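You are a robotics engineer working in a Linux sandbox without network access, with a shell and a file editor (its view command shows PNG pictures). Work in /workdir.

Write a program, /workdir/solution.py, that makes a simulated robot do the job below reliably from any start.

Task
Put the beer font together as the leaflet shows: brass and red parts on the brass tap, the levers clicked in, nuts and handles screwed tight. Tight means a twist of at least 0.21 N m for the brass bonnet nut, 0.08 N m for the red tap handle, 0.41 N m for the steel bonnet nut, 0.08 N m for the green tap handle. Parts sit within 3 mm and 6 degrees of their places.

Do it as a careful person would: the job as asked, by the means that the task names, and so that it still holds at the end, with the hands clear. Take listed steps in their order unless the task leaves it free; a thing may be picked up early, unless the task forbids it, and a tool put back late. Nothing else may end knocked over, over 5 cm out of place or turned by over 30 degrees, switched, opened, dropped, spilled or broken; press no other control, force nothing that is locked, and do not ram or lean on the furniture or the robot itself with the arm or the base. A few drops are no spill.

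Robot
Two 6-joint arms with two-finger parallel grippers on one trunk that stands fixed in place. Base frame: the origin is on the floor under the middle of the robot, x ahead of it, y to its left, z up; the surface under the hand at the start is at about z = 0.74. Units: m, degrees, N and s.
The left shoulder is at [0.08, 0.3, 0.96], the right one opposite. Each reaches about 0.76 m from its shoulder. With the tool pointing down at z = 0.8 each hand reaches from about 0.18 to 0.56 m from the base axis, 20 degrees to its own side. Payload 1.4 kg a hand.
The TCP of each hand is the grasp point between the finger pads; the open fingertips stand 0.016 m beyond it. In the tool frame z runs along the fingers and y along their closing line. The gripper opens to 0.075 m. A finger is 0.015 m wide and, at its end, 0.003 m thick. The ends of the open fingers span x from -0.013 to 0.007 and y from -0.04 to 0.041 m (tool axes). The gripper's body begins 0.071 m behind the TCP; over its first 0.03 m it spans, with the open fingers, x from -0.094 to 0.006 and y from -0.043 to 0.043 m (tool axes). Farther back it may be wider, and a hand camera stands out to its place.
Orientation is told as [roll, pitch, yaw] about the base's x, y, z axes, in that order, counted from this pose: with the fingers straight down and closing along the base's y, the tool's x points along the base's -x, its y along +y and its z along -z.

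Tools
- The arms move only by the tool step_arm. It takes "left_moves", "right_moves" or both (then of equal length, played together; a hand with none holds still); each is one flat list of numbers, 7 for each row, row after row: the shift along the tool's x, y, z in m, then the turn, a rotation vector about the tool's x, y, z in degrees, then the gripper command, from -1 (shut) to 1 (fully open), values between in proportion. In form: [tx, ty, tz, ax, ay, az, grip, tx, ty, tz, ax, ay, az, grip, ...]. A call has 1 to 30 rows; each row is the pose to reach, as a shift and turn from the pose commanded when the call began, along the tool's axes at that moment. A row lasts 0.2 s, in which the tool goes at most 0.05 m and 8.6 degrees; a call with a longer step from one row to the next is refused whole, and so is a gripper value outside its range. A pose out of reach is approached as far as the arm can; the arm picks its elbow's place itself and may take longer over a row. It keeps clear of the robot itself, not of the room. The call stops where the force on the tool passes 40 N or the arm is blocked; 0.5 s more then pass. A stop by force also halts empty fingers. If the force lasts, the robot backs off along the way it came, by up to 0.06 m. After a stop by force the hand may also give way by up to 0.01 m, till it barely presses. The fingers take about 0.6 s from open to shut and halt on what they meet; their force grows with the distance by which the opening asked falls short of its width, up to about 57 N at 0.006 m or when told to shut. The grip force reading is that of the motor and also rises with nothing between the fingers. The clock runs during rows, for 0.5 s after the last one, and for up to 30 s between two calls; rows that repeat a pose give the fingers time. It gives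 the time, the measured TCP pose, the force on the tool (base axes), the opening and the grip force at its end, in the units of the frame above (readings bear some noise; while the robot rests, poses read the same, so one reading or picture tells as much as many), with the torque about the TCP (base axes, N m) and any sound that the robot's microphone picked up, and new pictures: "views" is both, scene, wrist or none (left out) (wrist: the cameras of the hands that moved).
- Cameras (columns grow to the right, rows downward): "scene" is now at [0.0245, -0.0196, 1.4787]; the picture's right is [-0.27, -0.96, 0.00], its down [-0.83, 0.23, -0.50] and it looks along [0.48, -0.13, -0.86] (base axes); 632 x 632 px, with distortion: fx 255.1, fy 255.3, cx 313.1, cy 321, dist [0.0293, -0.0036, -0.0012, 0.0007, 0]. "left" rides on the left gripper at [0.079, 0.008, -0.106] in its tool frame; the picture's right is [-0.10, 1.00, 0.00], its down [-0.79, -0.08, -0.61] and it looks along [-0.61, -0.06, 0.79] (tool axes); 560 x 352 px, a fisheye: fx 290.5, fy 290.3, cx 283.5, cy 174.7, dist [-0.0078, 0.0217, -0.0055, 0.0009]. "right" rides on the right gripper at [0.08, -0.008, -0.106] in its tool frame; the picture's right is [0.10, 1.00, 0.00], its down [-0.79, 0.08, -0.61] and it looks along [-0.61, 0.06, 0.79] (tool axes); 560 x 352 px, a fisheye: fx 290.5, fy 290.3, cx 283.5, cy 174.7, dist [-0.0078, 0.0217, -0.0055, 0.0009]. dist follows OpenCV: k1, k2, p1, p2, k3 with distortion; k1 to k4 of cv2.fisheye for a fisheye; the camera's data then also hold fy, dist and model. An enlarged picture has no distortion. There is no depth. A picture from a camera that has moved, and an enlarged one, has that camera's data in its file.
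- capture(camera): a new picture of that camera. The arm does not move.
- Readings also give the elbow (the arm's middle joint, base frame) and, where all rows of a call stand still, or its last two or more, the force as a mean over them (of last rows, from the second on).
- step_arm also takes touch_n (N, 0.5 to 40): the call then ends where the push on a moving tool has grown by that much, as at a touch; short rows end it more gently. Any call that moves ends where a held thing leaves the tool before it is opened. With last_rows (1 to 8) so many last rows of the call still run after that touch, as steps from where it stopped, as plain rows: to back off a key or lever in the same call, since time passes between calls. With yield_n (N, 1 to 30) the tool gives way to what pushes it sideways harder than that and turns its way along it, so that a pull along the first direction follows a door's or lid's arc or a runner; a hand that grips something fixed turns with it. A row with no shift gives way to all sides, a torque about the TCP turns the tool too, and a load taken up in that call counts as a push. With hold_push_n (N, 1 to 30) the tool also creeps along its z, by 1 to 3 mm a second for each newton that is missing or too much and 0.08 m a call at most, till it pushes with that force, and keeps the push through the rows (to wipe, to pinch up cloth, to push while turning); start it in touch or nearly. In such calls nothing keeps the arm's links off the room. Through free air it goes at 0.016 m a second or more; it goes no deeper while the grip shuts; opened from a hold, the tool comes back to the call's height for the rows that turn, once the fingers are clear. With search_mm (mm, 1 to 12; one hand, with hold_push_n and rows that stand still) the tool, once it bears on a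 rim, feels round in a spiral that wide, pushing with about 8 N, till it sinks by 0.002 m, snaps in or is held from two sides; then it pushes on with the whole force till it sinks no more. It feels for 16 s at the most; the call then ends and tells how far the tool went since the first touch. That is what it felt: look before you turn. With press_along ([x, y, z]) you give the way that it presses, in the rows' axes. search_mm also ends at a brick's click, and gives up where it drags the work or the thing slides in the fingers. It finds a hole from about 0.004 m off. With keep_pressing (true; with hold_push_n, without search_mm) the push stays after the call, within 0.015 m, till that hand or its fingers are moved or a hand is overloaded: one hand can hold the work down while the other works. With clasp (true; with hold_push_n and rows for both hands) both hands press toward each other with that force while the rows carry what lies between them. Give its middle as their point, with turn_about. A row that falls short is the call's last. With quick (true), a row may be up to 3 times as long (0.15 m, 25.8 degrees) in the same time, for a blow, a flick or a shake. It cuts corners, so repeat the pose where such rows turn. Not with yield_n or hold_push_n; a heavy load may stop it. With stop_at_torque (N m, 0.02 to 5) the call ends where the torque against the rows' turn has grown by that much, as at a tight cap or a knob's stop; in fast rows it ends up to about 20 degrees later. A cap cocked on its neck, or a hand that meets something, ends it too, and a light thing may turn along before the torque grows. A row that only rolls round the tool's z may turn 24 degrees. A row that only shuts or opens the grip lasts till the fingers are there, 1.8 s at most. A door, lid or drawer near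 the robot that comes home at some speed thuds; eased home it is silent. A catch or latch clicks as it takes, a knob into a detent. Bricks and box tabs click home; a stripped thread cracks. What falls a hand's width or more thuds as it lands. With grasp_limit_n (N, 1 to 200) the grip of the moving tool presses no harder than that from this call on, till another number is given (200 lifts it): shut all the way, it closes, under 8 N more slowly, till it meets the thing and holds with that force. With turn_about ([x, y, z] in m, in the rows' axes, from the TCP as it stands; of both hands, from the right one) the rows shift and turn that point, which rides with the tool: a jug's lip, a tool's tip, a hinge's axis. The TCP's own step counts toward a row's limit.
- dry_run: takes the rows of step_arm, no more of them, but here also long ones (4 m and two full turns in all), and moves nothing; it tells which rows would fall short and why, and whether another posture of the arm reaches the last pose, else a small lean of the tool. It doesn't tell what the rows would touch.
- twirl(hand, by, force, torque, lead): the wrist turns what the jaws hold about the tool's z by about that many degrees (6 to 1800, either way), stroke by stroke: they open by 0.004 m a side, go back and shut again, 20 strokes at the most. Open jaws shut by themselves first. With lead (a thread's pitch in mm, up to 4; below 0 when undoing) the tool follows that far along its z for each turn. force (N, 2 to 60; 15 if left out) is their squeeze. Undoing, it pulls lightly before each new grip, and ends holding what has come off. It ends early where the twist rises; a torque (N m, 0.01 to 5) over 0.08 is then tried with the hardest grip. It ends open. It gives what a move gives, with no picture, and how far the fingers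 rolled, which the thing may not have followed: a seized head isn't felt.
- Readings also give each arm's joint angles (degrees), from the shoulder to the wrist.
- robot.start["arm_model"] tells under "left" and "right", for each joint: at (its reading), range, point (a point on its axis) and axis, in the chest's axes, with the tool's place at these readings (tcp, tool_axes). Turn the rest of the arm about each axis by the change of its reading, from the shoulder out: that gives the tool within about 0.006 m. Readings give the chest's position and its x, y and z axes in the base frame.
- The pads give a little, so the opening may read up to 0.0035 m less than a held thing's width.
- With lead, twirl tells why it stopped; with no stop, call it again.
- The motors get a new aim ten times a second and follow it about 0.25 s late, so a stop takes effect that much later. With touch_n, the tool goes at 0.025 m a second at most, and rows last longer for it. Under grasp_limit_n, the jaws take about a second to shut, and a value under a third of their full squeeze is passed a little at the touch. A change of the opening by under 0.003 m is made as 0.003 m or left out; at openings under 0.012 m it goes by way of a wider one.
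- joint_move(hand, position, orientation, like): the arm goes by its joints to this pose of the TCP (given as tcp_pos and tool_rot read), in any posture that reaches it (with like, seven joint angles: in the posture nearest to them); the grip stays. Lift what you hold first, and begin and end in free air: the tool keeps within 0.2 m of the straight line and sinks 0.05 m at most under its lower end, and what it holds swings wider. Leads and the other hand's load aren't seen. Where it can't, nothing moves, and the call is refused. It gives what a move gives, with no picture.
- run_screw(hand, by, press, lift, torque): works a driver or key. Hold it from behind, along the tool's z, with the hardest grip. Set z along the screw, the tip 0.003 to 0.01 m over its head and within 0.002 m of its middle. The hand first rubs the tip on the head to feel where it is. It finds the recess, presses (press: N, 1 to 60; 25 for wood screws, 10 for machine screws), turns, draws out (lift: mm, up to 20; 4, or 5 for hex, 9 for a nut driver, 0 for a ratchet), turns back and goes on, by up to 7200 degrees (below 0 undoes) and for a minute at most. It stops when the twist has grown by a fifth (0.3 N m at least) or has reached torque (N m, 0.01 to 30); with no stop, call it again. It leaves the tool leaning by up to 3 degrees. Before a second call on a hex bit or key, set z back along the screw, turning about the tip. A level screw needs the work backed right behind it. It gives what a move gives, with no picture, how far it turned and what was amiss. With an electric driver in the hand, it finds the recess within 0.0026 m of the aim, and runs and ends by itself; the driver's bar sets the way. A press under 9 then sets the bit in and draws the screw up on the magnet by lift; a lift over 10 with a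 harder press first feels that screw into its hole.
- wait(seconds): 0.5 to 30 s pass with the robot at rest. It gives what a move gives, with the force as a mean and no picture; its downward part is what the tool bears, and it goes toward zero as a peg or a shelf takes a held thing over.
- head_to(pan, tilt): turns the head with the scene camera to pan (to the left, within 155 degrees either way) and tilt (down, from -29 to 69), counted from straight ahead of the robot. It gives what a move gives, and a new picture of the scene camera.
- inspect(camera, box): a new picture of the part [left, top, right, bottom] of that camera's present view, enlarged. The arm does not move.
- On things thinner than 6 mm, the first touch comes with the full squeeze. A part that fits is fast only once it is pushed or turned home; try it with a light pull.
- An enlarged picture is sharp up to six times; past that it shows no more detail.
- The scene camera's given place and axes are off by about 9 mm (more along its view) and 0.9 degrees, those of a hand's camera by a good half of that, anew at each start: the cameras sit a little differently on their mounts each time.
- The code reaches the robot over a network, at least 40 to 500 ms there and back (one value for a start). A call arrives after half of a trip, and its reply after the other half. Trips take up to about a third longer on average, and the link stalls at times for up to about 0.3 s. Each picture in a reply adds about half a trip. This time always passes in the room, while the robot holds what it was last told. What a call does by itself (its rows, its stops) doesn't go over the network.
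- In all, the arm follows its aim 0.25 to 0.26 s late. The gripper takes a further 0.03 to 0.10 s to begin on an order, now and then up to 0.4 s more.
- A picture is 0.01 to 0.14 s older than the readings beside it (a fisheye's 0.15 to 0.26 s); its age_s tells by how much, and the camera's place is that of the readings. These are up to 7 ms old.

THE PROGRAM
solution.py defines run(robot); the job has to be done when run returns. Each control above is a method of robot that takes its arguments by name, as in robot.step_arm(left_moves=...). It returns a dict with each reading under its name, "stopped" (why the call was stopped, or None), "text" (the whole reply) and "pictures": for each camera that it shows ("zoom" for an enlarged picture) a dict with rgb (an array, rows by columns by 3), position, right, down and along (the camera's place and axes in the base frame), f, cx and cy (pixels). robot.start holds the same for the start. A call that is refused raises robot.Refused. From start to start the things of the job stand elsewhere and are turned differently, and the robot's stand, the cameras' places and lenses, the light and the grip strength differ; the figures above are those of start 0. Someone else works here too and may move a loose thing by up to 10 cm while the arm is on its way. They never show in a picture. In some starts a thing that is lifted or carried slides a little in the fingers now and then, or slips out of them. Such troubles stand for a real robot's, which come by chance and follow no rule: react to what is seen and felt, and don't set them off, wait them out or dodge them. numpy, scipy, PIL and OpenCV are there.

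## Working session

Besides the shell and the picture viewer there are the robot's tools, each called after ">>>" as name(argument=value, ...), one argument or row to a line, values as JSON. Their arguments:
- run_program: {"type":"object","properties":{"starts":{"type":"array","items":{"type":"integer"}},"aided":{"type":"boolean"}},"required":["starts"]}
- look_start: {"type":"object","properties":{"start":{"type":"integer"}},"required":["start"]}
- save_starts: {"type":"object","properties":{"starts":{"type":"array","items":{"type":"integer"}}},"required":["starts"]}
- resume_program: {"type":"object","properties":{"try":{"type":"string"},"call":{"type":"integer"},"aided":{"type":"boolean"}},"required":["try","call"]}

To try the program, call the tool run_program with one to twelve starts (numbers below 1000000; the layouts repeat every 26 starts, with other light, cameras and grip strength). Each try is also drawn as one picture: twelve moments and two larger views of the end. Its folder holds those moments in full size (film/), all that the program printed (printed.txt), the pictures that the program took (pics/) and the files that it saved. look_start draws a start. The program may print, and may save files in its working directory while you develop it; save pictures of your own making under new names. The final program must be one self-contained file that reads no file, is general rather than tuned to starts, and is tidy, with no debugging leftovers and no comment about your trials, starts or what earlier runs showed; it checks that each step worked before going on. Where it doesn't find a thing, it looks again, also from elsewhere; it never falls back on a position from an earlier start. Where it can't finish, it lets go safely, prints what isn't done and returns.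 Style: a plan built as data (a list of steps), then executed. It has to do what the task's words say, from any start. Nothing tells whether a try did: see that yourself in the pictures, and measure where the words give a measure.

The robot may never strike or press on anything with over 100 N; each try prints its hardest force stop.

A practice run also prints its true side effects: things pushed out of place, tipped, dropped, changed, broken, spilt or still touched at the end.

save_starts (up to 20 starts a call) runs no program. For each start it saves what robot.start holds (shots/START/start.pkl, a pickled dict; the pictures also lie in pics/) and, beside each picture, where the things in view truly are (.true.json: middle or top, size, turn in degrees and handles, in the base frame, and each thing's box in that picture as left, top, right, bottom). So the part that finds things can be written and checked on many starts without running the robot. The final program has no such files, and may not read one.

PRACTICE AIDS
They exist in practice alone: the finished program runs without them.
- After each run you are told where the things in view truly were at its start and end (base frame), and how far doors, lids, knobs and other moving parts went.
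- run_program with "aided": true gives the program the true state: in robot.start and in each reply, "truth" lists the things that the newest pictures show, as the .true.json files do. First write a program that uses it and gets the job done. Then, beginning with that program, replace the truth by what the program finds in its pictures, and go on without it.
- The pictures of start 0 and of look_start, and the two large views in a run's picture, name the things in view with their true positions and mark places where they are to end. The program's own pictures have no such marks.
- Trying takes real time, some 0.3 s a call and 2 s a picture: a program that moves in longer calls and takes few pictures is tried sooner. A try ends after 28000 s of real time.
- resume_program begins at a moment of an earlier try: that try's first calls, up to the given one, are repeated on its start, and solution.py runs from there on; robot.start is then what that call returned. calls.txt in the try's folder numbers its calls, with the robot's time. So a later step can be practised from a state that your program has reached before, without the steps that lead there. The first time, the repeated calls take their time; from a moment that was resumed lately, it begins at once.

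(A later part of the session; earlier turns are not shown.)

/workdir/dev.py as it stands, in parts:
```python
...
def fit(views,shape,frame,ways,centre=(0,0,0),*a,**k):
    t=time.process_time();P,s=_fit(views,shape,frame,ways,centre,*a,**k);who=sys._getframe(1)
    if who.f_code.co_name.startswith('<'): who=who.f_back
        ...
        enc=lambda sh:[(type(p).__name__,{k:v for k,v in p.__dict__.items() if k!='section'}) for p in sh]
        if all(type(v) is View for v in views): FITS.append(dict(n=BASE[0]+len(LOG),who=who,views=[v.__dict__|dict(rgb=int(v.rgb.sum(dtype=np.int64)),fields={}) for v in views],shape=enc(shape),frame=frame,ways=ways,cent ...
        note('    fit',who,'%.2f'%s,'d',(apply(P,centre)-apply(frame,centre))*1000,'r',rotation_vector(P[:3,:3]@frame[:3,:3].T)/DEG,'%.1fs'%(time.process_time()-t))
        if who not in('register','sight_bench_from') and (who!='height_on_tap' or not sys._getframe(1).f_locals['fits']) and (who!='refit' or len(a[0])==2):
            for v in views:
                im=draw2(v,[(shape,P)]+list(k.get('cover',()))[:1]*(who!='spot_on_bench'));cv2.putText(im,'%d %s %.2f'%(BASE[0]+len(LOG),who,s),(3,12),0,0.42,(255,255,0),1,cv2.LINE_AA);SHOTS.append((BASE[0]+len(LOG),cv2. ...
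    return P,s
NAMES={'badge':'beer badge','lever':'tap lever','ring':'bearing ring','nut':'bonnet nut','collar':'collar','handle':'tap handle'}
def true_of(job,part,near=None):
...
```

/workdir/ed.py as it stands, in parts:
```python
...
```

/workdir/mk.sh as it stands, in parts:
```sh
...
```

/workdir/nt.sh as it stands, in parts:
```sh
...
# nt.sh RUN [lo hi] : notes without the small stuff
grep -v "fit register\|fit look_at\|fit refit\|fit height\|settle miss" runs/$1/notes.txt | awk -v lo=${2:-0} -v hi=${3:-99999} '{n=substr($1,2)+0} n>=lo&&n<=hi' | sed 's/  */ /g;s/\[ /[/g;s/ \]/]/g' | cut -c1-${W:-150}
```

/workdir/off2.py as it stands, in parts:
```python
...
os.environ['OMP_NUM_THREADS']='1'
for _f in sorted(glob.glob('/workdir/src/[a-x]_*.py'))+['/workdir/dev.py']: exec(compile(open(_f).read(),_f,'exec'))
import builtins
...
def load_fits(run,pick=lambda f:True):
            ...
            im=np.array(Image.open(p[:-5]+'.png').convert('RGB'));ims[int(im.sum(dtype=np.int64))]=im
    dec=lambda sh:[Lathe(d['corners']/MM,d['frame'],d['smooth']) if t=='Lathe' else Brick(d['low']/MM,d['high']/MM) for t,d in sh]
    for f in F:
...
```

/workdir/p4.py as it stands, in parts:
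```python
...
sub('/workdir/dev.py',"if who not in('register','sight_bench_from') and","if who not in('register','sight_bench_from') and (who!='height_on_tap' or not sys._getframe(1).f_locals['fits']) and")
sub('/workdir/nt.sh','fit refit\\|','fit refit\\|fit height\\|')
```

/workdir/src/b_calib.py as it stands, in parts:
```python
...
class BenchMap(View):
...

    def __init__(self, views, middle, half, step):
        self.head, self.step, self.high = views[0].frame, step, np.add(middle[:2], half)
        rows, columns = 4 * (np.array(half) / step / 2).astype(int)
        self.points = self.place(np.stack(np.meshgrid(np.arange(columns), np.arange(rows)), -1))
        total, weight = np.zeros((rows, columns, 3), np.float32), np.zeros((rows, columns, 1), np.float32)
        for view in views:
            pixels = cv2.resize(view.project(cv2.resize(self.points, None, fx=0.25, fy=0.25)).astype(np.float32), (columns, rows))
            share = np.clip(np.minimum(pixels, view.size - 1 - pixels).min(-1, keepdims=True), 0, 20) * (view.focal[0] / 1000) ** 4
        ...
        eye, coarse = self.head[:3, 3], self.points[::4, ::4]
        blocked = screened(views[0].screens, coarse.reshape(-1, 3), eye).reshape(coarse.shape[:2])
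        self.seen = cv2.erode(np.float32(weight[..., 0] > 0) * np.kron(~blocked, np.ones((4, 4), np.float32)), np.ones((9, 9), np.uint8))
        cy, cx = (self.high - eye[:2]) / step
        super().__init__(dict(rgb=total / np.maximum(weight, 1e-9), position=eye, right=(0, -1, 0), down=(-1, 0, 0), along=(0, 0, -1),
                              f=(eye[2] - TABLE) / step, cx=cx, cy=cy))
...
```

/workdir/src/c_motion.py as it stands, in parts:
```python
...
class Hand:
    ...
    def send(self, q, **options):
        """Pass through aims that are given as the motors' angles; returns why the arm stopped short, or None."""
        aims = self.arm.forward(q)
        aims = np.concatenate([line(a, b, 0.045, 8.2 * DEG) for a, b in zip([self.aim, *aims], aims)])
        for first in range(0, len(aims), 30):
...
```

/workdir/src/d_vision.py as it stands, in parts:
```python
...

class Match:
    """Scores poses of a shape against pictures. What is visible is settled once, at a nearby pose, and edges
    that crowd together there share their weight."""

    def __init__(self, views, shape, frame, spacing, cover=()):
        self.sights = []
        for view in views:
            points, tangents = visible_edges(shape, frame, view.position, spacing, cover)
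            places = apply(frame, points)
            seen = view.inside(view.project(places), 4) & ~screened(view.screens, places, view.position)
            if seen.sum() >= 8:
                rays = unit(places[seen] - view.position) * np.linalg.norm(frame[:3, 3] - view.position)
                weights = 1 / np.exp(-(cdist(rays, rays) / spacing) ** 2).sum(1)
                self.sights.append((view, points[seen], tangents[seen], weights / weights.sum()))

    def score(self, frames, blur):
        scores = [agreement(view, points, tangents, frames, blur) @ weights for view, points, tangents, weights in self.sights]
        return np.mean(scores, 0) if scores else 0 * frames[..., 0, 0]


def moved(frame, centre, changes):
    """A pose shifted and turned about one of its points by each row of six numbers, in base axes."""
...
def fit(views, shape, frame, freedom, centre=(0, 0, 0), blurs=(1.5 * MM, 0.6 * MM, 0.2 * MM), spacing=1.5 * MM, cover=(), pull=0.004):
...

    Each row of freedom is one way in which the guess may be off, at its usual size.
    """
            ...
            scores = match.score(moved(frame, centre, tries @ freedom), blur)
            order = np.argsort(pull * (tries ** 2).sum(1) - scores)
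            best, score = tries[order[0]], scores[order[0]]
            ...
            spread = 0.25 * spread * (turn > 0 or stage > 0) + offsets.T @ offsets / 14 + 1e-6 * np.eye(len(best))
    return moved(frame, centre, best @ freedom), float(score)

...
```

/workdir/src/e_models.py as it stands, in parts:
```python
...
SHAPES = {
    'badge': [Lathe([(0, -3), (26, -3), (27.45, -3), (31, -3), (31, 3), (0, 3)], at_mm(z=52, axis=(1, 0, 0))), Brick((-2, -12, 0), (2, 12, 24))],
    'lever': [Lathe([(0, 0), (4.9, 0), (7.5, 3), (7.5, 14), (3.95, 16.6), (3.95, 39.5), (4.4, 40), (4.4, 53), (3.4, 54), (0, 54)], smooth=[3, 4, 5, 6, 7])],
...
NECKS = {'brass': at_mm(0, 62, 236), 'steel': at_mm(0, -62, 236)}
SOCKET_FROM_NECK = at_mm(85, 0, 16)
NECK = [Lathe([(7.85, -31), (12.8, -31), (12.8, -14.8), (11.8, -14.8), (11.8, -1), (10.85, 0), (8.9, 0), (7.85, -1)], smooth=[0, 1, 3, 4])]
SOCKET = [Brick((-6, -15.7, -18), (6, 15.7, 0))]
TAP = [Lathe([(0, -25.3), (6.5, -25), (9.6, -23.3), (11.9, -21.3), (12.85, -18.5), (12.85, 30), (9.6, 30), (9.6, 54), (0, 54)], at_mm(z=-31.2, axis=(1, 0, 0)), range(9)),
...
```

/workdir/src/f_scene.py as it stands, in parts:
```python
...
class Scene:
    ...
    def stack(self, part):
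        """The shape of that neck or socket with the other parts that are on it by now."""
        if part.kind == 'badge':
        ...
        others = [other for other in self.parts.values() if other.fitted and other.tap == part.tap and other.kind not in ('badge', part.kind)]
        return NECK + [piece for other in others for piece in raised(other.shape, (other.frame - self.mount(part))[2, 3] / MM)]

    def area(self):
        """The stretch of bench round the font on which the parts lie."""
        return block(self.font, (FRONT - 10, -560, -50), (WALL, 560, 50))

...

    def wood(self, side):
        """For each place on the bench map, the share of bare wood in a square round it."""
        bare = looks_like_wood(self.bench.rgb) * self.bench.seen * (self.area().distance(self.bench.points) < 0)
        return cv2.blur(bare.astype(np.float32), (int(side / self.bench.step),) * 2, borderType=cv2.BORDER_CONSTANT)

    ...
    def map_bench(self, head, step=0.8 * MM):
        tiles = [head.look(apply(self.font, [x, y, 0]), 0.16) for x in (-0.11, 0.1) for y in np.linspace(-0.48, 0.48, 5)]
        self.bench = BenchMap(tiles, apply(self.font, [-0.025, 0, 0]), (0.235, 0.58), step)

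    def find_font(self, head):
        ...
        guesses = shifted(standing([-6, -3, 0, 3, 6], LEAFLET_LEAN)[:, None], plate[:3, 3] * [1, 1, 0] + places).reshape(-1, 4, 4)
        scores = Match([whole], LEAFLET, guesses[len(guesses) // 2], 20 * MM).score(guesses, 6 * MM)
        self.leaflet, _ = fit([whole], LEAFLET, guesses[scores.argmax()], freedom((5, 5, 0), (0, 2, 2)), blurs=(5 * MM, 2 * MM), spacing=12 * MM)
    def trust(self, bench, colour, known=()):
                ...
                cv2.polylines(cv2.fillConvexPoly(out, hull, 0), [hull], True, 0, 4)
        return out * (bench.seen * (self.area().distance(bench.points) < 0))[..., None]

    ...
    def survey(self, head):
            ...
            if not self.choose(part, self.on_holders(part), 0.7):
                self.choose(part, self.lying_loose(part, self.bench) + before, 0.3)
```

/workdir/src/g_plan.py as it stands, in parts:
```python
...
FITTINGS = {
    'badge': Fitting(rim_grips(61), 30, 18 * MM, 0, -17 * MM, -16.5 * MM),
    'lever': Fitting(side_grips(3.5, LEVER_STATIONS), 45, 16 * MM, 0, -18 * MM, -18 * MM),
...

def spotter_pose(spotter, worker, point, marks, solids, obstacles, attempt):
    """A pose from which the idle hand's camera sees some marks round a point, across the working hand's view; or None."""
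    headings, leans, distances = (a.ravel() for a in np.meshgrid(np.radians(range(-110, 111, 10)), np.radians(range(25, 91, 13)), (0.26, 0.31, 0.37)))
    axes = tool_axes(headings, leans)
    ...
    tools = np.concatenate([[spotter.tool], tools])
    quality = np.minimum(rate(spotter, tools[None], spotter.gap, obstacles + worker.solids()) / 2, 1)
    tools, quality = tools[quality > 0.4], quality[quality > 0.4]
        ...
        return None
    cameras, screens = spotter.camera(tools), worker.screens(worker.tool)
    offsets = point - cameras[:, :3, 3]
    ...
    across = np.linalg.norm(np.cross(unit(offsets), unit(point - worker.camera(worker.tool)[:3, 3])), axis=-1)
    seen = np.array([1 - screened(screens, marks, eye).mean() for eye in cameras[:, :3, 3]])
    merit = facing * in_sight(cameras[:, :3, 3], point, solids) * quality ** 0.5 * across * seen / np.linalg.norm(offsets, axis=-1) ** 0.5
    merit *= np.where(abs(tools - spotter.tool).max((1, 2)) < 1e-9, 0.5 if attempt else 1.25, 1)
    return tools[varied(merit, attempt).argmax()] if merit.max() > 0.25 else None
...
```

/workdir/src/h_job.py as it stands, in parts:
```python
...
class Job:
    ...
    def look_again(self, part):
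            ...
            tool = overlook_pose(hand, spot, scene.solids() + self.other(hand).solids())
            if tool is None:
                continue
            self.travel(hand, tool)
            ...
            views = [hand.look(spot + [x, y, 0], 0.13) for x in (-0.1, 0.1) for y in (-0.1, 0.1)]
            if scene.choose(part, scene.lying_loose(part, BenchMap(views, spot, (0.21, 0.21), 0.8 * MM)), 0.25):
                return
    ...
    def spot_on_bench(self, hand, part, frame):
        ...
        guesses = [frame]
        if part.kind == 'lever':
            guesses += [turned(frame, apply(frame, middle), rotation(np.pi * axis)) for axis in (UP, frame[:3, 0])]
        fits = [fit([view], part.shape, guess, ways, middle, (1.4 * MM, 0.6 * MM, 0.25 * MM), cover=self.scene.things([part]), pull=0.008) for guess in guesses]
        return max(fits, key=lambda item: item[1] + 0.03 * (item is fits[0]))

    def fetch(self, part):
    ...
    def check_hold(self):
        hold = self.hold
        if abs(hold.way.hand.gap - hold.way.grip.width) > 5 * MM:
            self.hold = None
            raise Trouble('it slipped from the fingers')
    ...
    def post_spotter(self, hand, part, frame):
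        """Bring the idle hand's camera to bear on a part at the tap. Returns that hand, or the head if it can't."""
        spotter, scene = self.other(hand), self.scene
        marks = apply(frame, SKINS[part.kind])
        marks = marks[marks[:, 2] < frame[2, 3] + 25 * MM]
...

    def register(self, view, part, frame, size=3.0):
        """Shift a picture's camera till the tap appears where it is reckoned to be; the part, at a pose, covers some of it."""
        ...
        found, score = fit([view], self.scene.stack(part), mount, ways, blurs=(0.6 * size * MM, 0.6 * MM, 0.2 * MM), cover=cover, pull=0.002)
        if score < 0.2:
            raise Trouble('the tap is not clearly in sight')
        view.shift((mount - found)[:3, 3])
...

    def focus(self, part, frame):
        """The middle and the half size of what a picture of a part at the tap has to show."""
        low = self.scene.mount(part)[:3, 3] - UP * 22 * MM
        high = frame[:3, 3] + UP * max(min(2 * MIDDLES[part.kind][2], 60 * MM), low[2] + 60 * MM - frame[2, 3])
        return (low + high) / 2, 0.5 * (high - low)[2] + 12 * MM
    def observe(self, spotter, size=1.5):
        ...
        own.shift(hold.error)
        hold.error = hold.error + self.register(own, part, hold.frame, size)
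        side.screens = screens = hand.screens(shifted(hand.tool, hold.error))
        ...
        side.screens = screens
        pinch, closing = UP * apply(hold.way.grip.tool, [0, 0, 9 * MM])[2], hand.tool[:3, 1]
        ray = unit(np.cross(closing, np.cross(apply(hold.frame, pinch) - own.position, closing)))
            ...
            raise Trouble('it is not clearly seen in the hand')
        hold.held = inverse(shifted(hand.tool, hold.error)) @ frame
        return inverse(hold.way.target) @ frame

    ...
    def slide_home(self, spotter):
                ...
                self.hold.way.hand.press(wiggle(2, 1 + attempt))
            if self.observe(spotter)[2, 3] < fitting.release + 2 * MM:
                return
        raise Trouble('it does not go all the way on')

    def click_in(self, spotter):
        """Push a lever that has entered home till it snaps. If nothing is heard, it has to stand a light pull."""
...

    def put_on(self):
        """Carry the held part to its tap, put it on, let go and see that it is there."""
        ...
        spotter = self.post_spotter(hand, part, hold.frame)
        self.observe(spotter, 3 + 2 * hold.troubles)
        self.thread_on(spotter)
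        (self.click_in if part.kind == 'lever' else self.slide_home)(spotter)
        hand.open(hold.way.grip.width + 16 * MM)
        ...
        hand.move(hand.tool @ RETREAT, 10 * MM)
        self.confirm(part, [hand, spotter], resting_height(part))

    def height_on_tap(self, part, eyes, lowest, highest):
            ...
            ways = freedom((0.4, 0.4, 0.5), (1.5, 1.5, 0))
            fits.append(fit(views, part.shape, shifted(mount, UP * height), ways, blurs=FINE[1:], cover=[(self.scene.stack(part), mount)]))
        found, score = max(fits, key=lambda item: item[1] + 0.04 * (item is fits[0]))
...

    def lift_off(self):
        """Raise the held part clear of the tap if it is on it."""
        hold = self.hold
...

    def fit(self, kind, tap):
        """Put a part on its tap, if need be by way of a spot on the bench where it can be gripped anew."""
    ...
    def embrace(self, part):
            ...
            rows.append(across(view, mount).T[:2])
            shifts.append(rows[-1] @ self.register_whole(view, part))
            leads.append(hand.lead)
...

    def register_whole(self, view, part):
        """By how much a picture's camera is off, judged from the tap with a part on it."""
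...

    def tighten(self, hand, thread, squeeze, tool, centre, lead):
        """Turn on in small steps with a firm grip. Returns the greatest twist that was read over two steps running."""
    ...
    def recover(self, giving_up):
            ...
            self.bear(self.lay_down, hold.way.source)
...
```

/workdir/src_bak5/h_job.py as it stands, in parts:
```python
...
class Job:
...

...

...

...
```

```bash
cd /workdir; cat > p1.py <<'X'
from ed import *
sub(E,"Brick((-2, -12, 0), (2, 12, 24))]","Brick((-2.9, -11.9, 0), (2.9, 11.9, 23))]")
sub(E,"SOCKET = [Brick((-6, -15.7, -18), (6, 15.7, 0))]","SOCKET = [Brick((-6.9, -15.6, -18), (6.9, 15.6, 0))]")
sub(E,"at_mm(85, 0, 16)","at_mm(84.5, 0, 16)")
sub(G,"30, 18 * MM, 0, -17 * MM, -16.5 * MM)","30, 18 * MM, 0, -17.5 * MM, -17.5 * MM)")
between(D,"class Match:","def moved(",'''class Match:
    """Scores poses of a shape against a picture. What is visible is settled once, at a nearby pose, and edges
    that crowd together there share their weight."""

    def __init__(self, view, shape, frame, spacing, cover=()):
        points, tangents = visible_edges(shape, frame, view.position, spacing, cover)
        places = apply(frame, points)
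        seen = view.inside(view.project(places), 4) & ~screened(view.screens, places, view.position)
        rays = unit(places[seen] - view.position) * np.linalg.norm(frame[:3, 3] - view.position)
        self.view, self.points, self.tangents, self.usable = view, points[seen], tangents[seen], seen.sum() >= 8
        self.weights = 1 / np.exp(-(cdist(rays, rays) / spacing) ** 2).sum(1)

    def score(self, frames, blur):
        if not self.usable:
            return np.zeros(len(frames))
        return agreement(self.view, self.points, self.tangents, frames, blur) @ self.weights / self.weights.sum()


''')
between(D,"    Each row of freedom is one way","            order = np.argsort(",'''    Each row of freedom is one way in which the guess may be off, at its usual size. With a set of rows
    for each picture, there is a pose for each picture too.
    """
    random, each = np.random.default_rng(0), np.broadcast_to(freedom, (len(views), *np.shape(freedom)[-2:]))
    best, spread = np.zeros(each.shape[1]), np.eye(each.shape[1])
    for stage, blur in enumerate(blurs):
        matches = [Match(view, shape, moved(frame, centre, best @ rows), spacing, cover) for view, rows in zip(views, each)]
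        for turn in range(5):
            tries = random.multivariate_normal(best, spread, 90 if stage or turn else 150 * len(best))
            tries[0] = best
            scores = sum(match.score(moved(frame, centre, tries @ rows), blur) for match, rows in zip(matches, each))
            scores /= max(sum(match.usable for match in matches), 1)
''')
sub(D,"    return moved(frame, centre, best @ freedom), float(score)","    return moved(frame, centre, best @ np.array(freedom)), float(score)")
sub(F,"Match([whole], LEAFLET","Match(whole, LEAFLET")
sub(F,"return NECK + [piece for other","return TAP[:4] + SEAM + NECK + [piece for other")
sub(F,'"""The shape of that neck or socket with','"""The shape of that socket, or of that tap with')
sub(F,"""    def wood(self, side):""","""    def things_round(self, part):
        \"\"\"The shapes and poses of all that may hide that neck or socket.\"\"\"
        mount = self.mount(part)[:3, 3]
        tall = self.fixtures() + [(other.shape, other.frame) for other in self.parts.values() if other.fitted]
        return [(shape, frame) for shape, frame in tall if np.linalg.norm((frame[:3, 3] - mount)[:2]) > 4 * MM]

    def wood(self, side):""")
# memory
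sub(B,"def __init__(self, views, middle, half, step):","def __init__(self, views, middle, half, step, area=None):")
sub(B,"np.arange(rows)), -1))\n","np.arange(rows)), -1)).astype(np.float32)\n")
sub(B,""".reshape(coarse.shape[:2])
""",""".reshape(coarse.shape[:2])
        if area is not None:
            blocked |= area.distance(coarse) > 0
""")
sub(B,"cv2.resize(view.project(cv2.resize(self.points, None, fx=0.25, fy=0.25)).astype","cv2.resize(view.project(cv2.resize(self.points, None, fx=0.25, fy=0.25)).astype")
sub(F,"        bare = looks_like_wood(self.bench.rgb) * self.bench.seen * (self.area().distance(self.bench.points) < 0)\n        return cv2.blur(bare.astype(np.float32),","        return cv2.blur(looks_like_wood(self.bench.rgb) * self.bench.seen,")
sub(F,"(0.235, 0.58), step)","(0.235, 0.58), step, self.area())")
sub(F,"out * (bench.seen * (self.area().distance(bench.points) < 0))[..., None]","out * bench.seen[..., None]")
sub(F,"(FRONT - 10, -560, -50), (WALL, 560, 50)","(FRONT - 13, -563, -50), (WALL, 563, 50)")
sub(F,"+ before, 0.3)\n","+ before, 0.3)\n        self.bench.fields.clear()\n")
sub(H,"(0.21, 0.21), 0.8 * MM)), 0.25)","(0.21, 0.21), 0.8 * MM, scene.area())), 0.25)")
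# joint limits
sub(C,"        aims = self.arm.forward(q)\n","        aims = self.arm.forward(np.clip(q, *(self.arm.limits + [DEG, -DEG]).T))\n")
# spotter
between(G,"def spotter_pose(","    headings, leans, distances",'''def spotter_pose(spotter, worker, scene, part, frame, attempt):
    """A pose from which the idle hand's camera sees a part and its place on the font across the working hand's view; or None."""
    mount, angles = scene.mount(part)[:3, 3], np.radians(range(0, 360, 30))
    point, marks = mount + UP * FITTINGS[part.kind].entry, apply(frame, SKINS[part.kind][SKINS[part.kind][:, 2] < 25 * MM])
    surroundings = mount + MM * np.array([(20 * np.cos(a), 20 * np.sin(a), z) for a in angles for z in (-12, 0, 20)])
''')
sub(G,"spotter.gap, obstacles + worker.solids())","spotter.gap, scene.solids() + worker.solids())")
between(G,"    seen = np.array([1 - screened","    merit *= np.where(abs(tools",'''    seen = np.array([(1 - screened(screens, marks, eye).mean()) * (1 - hidden(surroundings, eye, things, 0.25).mean()) ** 3 for eye in cameras[:, :3, 3]])
    merit = facing * quality ** 0.5 * across * seen / np.linalg.norm(offsets, axis=-1) ** 0.5
''')
sub(G,"cameras, screens = spotter.camera(tools), worker.screens(worker.tool)","cameras, screens, things = spotter.camera(tools), worker.screens(worker.tool), scene.things_round(part)")
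between(H,"        spotter, scene = self.other(hand), self.scene\n","        if tool is None:\n            return self.head",'''        spotter = self.other(hand)
        tool = spotter_pose(spotter, hand, self.scene, part, frame, self.attempt)
''')
between(H,"    def register(self, view","    def focus(",'''    def register(self, view, part, frame):
        """Shift a picture's camera till the tap appears where it is reckoned to be; the part, at a pose, covers some of it."""
        mount, shape, cover = self.scene.mount(part), self.scene.stack(part), [(part.shape, frame)] + self.scene.things_round(part)
        axes, grid = across(view, mount[:3, 3]), np.array(list(itertools.product(np.arange(-9, 9.1, 0.6), repeat=2)))
        guesses = shifted(mount, grid * MM @ axes.T[:2])
        scores = Match(view, shape, mount, 1.5 * MM, cover).score(guesses, 0.6 * MM) - 0.0005 * (grid ** 2).sum(1)
        found, score = fit([view], shape, guesses[scores.argmax()], freedom((0.4, 0.4, 2), (0, 0, 0.5), axes), blurs=FINE[1:], cover=cover)
        if score < 0.2:
            raise Trouble('the tap is not clearly in sight')
        shift = axes[:, :2] @ axes.T[:2] @ (mount - found)[:3, 3]
        view.shift(shift)
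        return shift

''')
sub(H,"low = self.scene.mount(part)[:3, 3] - UP * 22 * MM","low = self.scene.mount(part)[:3, 3] - UP * 30 * MM")
sub(H,"low[2] + 60 * MM - frame[2, 3])","low[2] + 68 * MM - frame[2, 3])")
sub(H,"self.register(own, part, hold.frame, size)","self.register(own, part, hold.frame)")
between(H,"        pinch, closing = UP * apply(","        if score < 0.2:\n            raise Trouble('it is not clearly seen",'''        pinch, fits = UP * apply(hold.way.grip.tool, [0, 0, 9 * MM])[2], []
        deeper = freedom((0, 0, size), axes=across(own, scene.mount(part)[:3, 3]))
        for slide, swing, blurs in ((0.4, (0.6, 0.8, 0.6), FINE), (2.5, (1.5, 6, 1.5), (2 * MM, *FINE))):
            ways = [np.r_[freedom((slide, 0, slide), swing, hand.tool[:3, :3]), share * deeper] for share in (0, 1)]
            fits.append(fit([own, side], part.shape, hold.frame, ways, pinch, blurs, cover=[(scene.stack(part), scene.mount(part))] + scene.things_round(part)))
        (in_hand, frame), score = max(fits, key=lambda item: item[1] + 0.04 * (item is fits[0]))
''')
sub(H,"        hold.held = inverse(shifted(hand.tool, hold.error)) @ frame\n","        hold.error = hold.error + (frame - in_hand)[:3, 3]\n        hold.held = inverse(shifted(hand.tool, hold.error)) @ frame\n")
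sub(H,"self.observe(spotter, 3 + 2 * hold.troubles)","self.observe(spotter, 3)")
sub(H,"            if self.observe(spotter)[2, 3] < fitting.release + 2 * MM:\n                return\n","            if self.observe(spotter)[2, 3] < fitting.release + 2 * MM:\n                self.let_go()\n                return\n")
between(H,"    def click_in(self","    def put_on(",'''    def click_in(self):
        """Push a lever that has entered home till it snaps. If nothing is heard, it has to stand a pull."""
        self.link.sounds.clear()
        self.lower(FITTINGS['lever'].seat, 4 * MM)
        for force in (6, 10, 14, 18, 22):
            if 'snap' not in ' '.join(self.link.sounds):
                self.hold.way.hand.press(wiggle(force, 1.5))
        if 'snap' in ' '.join(self.link.sounds):
            self.let_go()
        else:
            self.lift_off()
        if self.hold is not None:
            raise Trouble('it does not click in')

    def let_go(self):
        """Leave the held part on the tap."""
        hold, self.hold = self.hold, None
        hand, part = hold.way.hand, hold.part
        part.frame, part.fitted = shifted(hold.way.target, UP * resting_height(part)), True
        hand.open(hold.way.grip.width + 16 * MM)
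        hand.move(hand.tool @ RETREAT, 10 * MM)

    def lift_off(self):
        """Raise the held part clear of the tap if it is on it. If it doesn't come along, it is left there."""
        hold = self.hold
        hand, below = hold.way.hand, (hold.way.target - hold.frame)[:3, 3] + UP * FITTINGS[hold.part.kind].ready
        if hold.way.to_tap and np.linalg.norm(below[:2]) < 20 * MM and below[2] > 0:
            start, aim = hand.tool, hand.arm.solve(hand.aim)
            hand.follow(line(start, shifted(start, UP * below[2]), 4 * MM), hand.lead)
            if (hand.tool - start)[2, 3] < below[2] - 18 * MM:
                hand.send([aim])
                self.let_go()

''')
between(H,"        (self.click_in if part.kind","        self.confirm(part, [hand, spotter]",'''        if part.kind == 'lever':
            self.click_in()
        else:
            self.slide_home(spotter)
''')
between(H,'    def lift_off(self):\n        """Raise the held part clear of the tap if it is on it."""',"    def fit(self, kind, tap)","")
between(H,"    def register_whole(","    def tighten(","")
sub(H,"self.register_whole(view, part)","self.register(view, part, part.frame)")
between(H,"        hold = self.hold\n        if hold is not None:\n            hold.troubles","        for action in (self.withdraw",'''        if self.hold is not None:
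            self.bear(self.lift_off)
        if self.hold is not None:
            self.hold.troubles += 1
            if self.hold.troubles == 1 and not giving_up:
                return
            self.bear(self.lay_down, self.hold.way.source)
''')
sub(H,"cover=[(self.scene.stack(part), mount)]))","cover=[(self.scene.stack(part), mount)] + self.scene.things_round(part)))")
# dev
f='/workdir/dev.py'
sub(f,"t=time.process_time();P,s=_fit(views,shape,frame,ways,centre,*a,**k);","t=time.process_time();P0,s=_fit(views,shape,frame,ways,centre,*a,**k);P=P0 if P0.ndim==2 else P0[-1];")
sub(f,"(who!='refit' or len(a[0])==2):\n            for v in views:\n                im=draw2(v,[(shape,P)]","(who!='observe' or not sys._getframe(1).f_locals['fits'] or s>sys._getframe(1).f_locals['fits'][0][1]+0.04):\n            for i,v in enumerate(views):\n                im=draw2(v,[(shape,P0 if P0.ndim==2 else P0[i])]")
sub(f,"    return P,s\n","    return P0,s\n")
sub(f,"cover=[(enc(s),f) for s,f in k.get('cover',())]","cover=[(enc(s),f) for s,f in k.get('cover',())[:1]]")
sub(f,"fields={}) for v in views],shape","fields={},screens=[s.astype(np.float32) for s in v.screens]) for v in views],shape")
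sub('/workdir/off2.py',"Brick(d['low']/MM,d['high']/MM) for t,d in sh]","Wire(d['corners']/MM) if t=='Wire' else Brick(d['low']/MM,d['high']/MM) for t,d in sh]")
sub('/workdir/nt.sh',"fit refit","fit observe")
X
python3 p1.py && python3 t48.py | head -8; grep -n "in_sight\|solids_round\|\.area()" src/*.py | cut -c1-140
```

```text
base (103, 102)
loaded (133, 159)
['runs/037_start7/pics/230_zoom.json', 'runs/037_start7/pics/246_zoom.json', 'runs/037_start7/pics/258_zoom.json', 'runs/037_start7/pics/259_zoom.json', 'runs/037_start7/pics/260_zoom.json', 'runs/037_start7/pics/261_zoom.json', 'runs/037_start7/pics/262_zoom.json', 'runs/037_start7/pics/263_zoom.json', 'runs/037_start7/pics/264_zoom.json', 'runs/037_start7/pics/265_zoom.json', 'runs/037_start7/pics/266_zoom.json', 'runs/037_start7/pics/267_zoom.json']
(632, 632, 3) (144, 159)
map_bench (199, 221) 0.6
find_holders (252, 290) 6.1
lying_loose (311, 310) 4.0
lying_loose (311, 320) 4.2
src/f_scene.py:136:    def solids_round(self, part):
src/f_scene.py:165:        self.bench = BenchMap(tiles, apply(self.font, [-0.025, 0, 0]), (0.235, 0.58), step, self.area())
src/g_plan.py:96:def in_sight(eyes, point, solids):
src/g_plan.py:153:                quality *= np.where(in_sight(hand.camera(way[-1])[:, :3, 3], apply(frame, MIDDLES[self.part.kind]) + UP * 
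src/g_plan.py:165:        at_tap = self.options(scene.mount(part), [choice for choice in choices if choice[1].for_tap], self.tap_passes, sce
src/g_plan.py:243:    frames, solids = pose(scene.mount(part)[:3, 3], about(2, headings)), scene.solids_round(part)
src/h_job.py:147:            if scene.choose(part, scene.lying_loose(part, BenchMap(views, spot, (0.21, 0.21), 0.8 * MM, scene.area())), 0.2
```

```bash
cd /workdir; python3 - <<'X'
import pickle,numpy as np
L=pickle.load(open('runs/037_start9/log.pkl','rb'))
for i in range(1128,1139):
    d=L[i];t=[(t['centre'],t['tilt']) for t in d.get('truth',[]) if t['name']=='green tap handle']
    print(i+1,d['call'],d['clock'],d['right_tcp_pos'],d['right_finger_gap'],len(d['args'].get('right_moves',[]))//7,t,d.get('heard'),(d['stopped'] or '')[:60])
X
W=200 ./nt.sh 037_start9 1120 1165 | grep -v "fit spot" | head -12;  sed -n 212,226p runs/037_start7/calls.txt | cut -c1-150; grep -l "held thing left" runs/*/calls.txt runs/*/notes.txt runs/*/printed.txt 2>/dev/null
```

```text
[1133] squeeze 45 gap 19.2 F [-1.3 -0.9 3.2] head 65 lean 3 side 1
[1135] !! step_arm stopped in row 7 (right hand): the held thing left the tool; the commanded pose is now the measured one
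[1136] PRINT fit the green handle: the arm did not get there: stopped in row 7 (right hand): the held thing left the tool; the commanded pose is now the measured one
[1136] STEP 15 fit the green handle clock 2276.4 cpu 352
[1138] PRINT fit the green handle: it slipped from the fingers
[1151] survey font [477.8 58.8 739.3] 4 shan [0 -1 0]
[1151] STEP 15 fit the green handle clock 2291.6 cpu 358
[1154] spotter head -60 lean 77 side -0
[1157] on tap 36.9 (27.0) score 0.04 true [0.439, -0.031, 0.774] yaw -63.0 tilt 87
[1157] way green handle right REGRASP m 0.48 w 20 at [439.4 -32. 774.] take head 25 lean 48 side 20 leave head -97 lean 46 side -10
[1165] squeeze 45 gap 18.7 F [-1.3 -0.5 1.7] head 25 lean 49 side 20
212 349.4 s step_arm
213 354.9 s step_arm
214 357.0 s step_arm
215 358.1 s wait
216 358.3 s inspect
217 360.8 s step_arm
218 362.1 s step_arm
219 363.7 s step_arm
220 365.4 s step_arm
221 366.3 s joint_move
222 373.3 s step_arm
223 375.6 s step_arm
224 377.6 s step_arm
225 378.9 s step_arm
226 384.1 s step_arm
runs/037_start9/notes.txt
runs/037_start7/printed.txtTraceback (most recent call last):
  File "<stdin>", line 5, in <module>
KeyError: 'clock'
```

View /workdir/runs/037_start7/film.png

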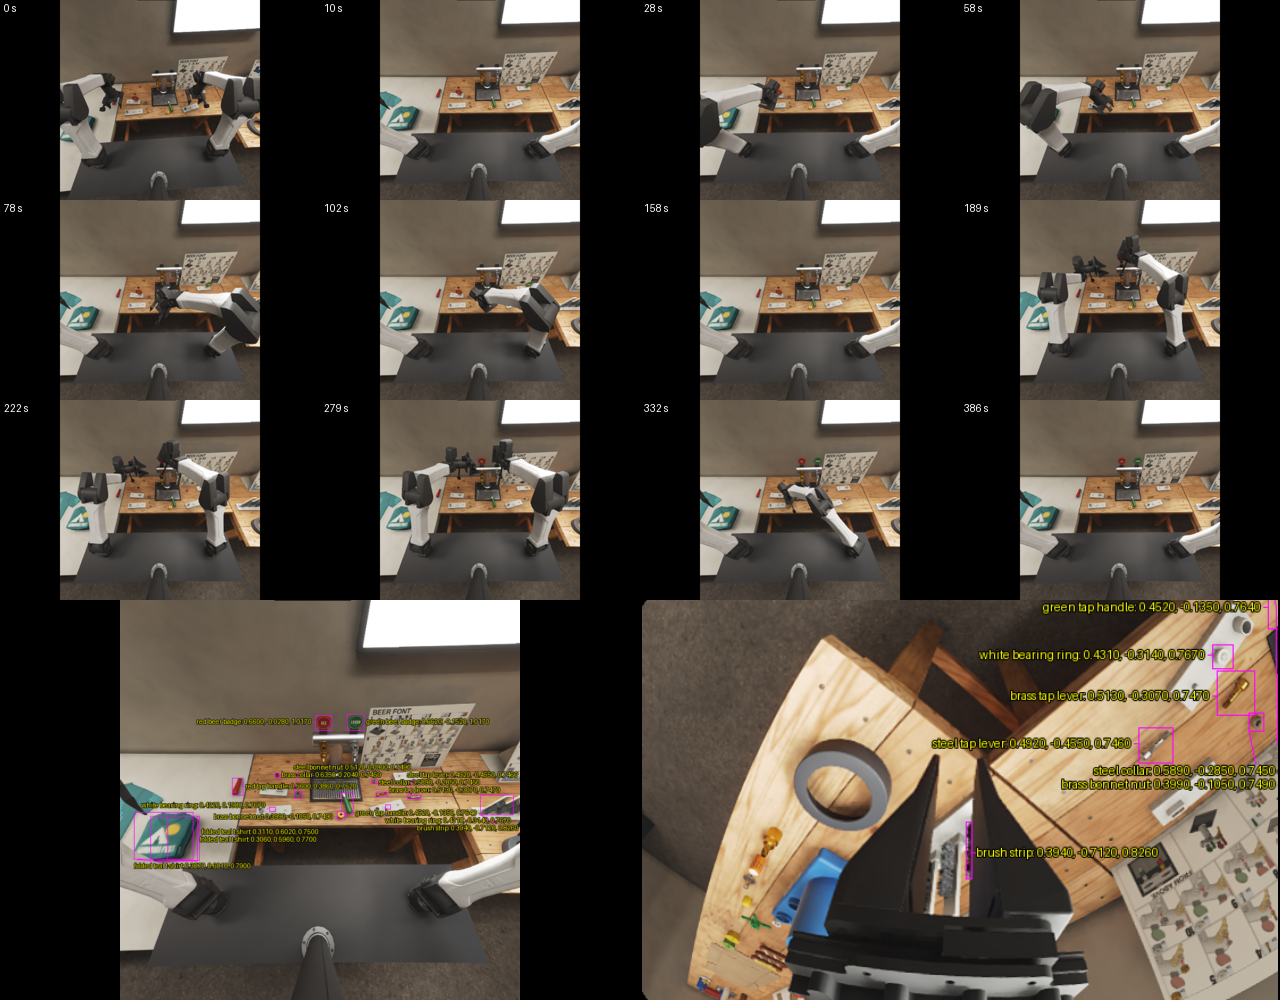

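```bash
cd /workdir; python3 - <<'X'
import pickle,numpy as np
L=pickle.load(open('runs/037_start9/log.pkl','rb'))
for i in range(1128,1139):
    d=L[i];t=[(t['centre'],t['tilt']) for t in d.get('truth',[]) if t['name']=='green tap handle']
    print(i+1,d['call'],d.get('clock'),d.get('right_tcp_pos'),d.get('right_finger_gap'),len(d['args'].get('right_moves',[]))//7,t,d.get('heard'))
X
W=200 ./nt.sh 037_start9 1110 1133 | grep way; for s in 1 2 3 5 6 9; do grep -h "way .*REGRASP" runs/037_start$s/notes.txt | awk '{printf "%s %s %s %s; ", $1,$3,$4,$8}'; echo; done
```

```text
1129 inspect None None None 0 [([0.309, 0.05, 0.752], 87)] None
1130 step_arm 2266.9 [0.2938, 0.0206, 0.7789] 0.0307 7 [([0.309, 0.05, 0.752], 87)] None
1131 step_arm 2268.3 [0.2936, 0.0204, 0.7599] 0.0307 3 [([0.309, 0.05, 0.752], 87)] None
1132 step_arm 2269.3 [0.2929, 0.0213, 0.7577] 0.0307 1 [([0.309, 0.05, 0.752], 87)] None
1133 step_arm 2271.1 [0.2915, 0.0221, 0.7574] 0.0192 3 [([0.307, 0.051, 0.752], 88)] None
1134 step_arm 2273.1 [0.291, 0.0224, 0.7932] 0.0192 6 [([0.307, 0.051, 0.787], 88)] None
1135 step_arm 2275.4 [0.3513, 0.0395, 0.8561] 0.0 24 [([0.424, -0.002, 0.774], 87)] None
1136 joint_move 2276.4 [0.3512, 0.0397, 0.8561] 0.0 0 [([0.439, -0.03, 0.774], 87)] None
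1137 step_arm 2279.7 [0.4705, -0.0012, 1.0503] 0.0 12 [([0.439, -0.031, 0.774], 87)] None
1138 step_arm 2281.9 [0.4713, -0.0011, 1.0424] 0.0 7 [([0.439, -0.031, 0.774], 87)] None
1139 step_arm 2283.3 [0.4722, -0.0013, 1.0426] 0.0161 2 [([0.439, -0.031, 0.774], 87)] None
[1119] way green handle right tap m 1.19 w 20 at [308.2 49.3 751.5] take head 61 lean 2 side 0 leave head -0 lean 90 side 0
[198] brass lever 0.86; 

[986] green handle 1.06; 
[558] steel lever 1.06; [849] green handle 0.97; 
[496] brass collar 0.79; [679] steel lever 0.93; [713] steel lever 0.34; [731] steel lever 0.33; [914] steel nut 1.11; 
[163] brass lever 0.21; [438] red handle 0.94; [1157] green handle 0.48; 
```

```bash
cd /workdir; cat all.py; ./mk.sh all.py; cat > t59.py <<'X'
exec(open('off2.py').read())
import off2
job=off2.load_state(None,'037_start2',10)
F=load_fits('037_start2',lambda f:f['who']=='register' and f['n']==612)
part=job.scene.parts['lever','steel'];w=Planner(job.hands,job.scene,part).way()
v=F[0]['views'][0];print(job.register(v,part,F[0]['cover'][0][1]))
t=time.time();h=job.hands[1];T=spotter_pose(job.hands[0],h,job.scene,part,shifted(w.target,UP*0.016),0);print(hl(T),time.time()-t,(job.hands[0].camera(T)-w.target)[:3,3]*1000)
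X
python3 t59.py; rm -rf runs/02[0-9]_* runs/03[0-5]_*
```

```text
def main(robot):
    Job(robot).execute(PLAN)
  way steel lever right tap m 1.16 w 8 at [386.8 -26.3 746.4] take head 128 lean 0 side 0 leave head -20 lean 90 side 0
    fit register 0.42 d [-0.3  0.3 -0.3] r [-0.2  0.1 -0.1] 0.1s
[-0. -0.  0.]
head -50 lean 77 side 0 0.1212162971496582 [-190.2  232.6  -37.6]
```

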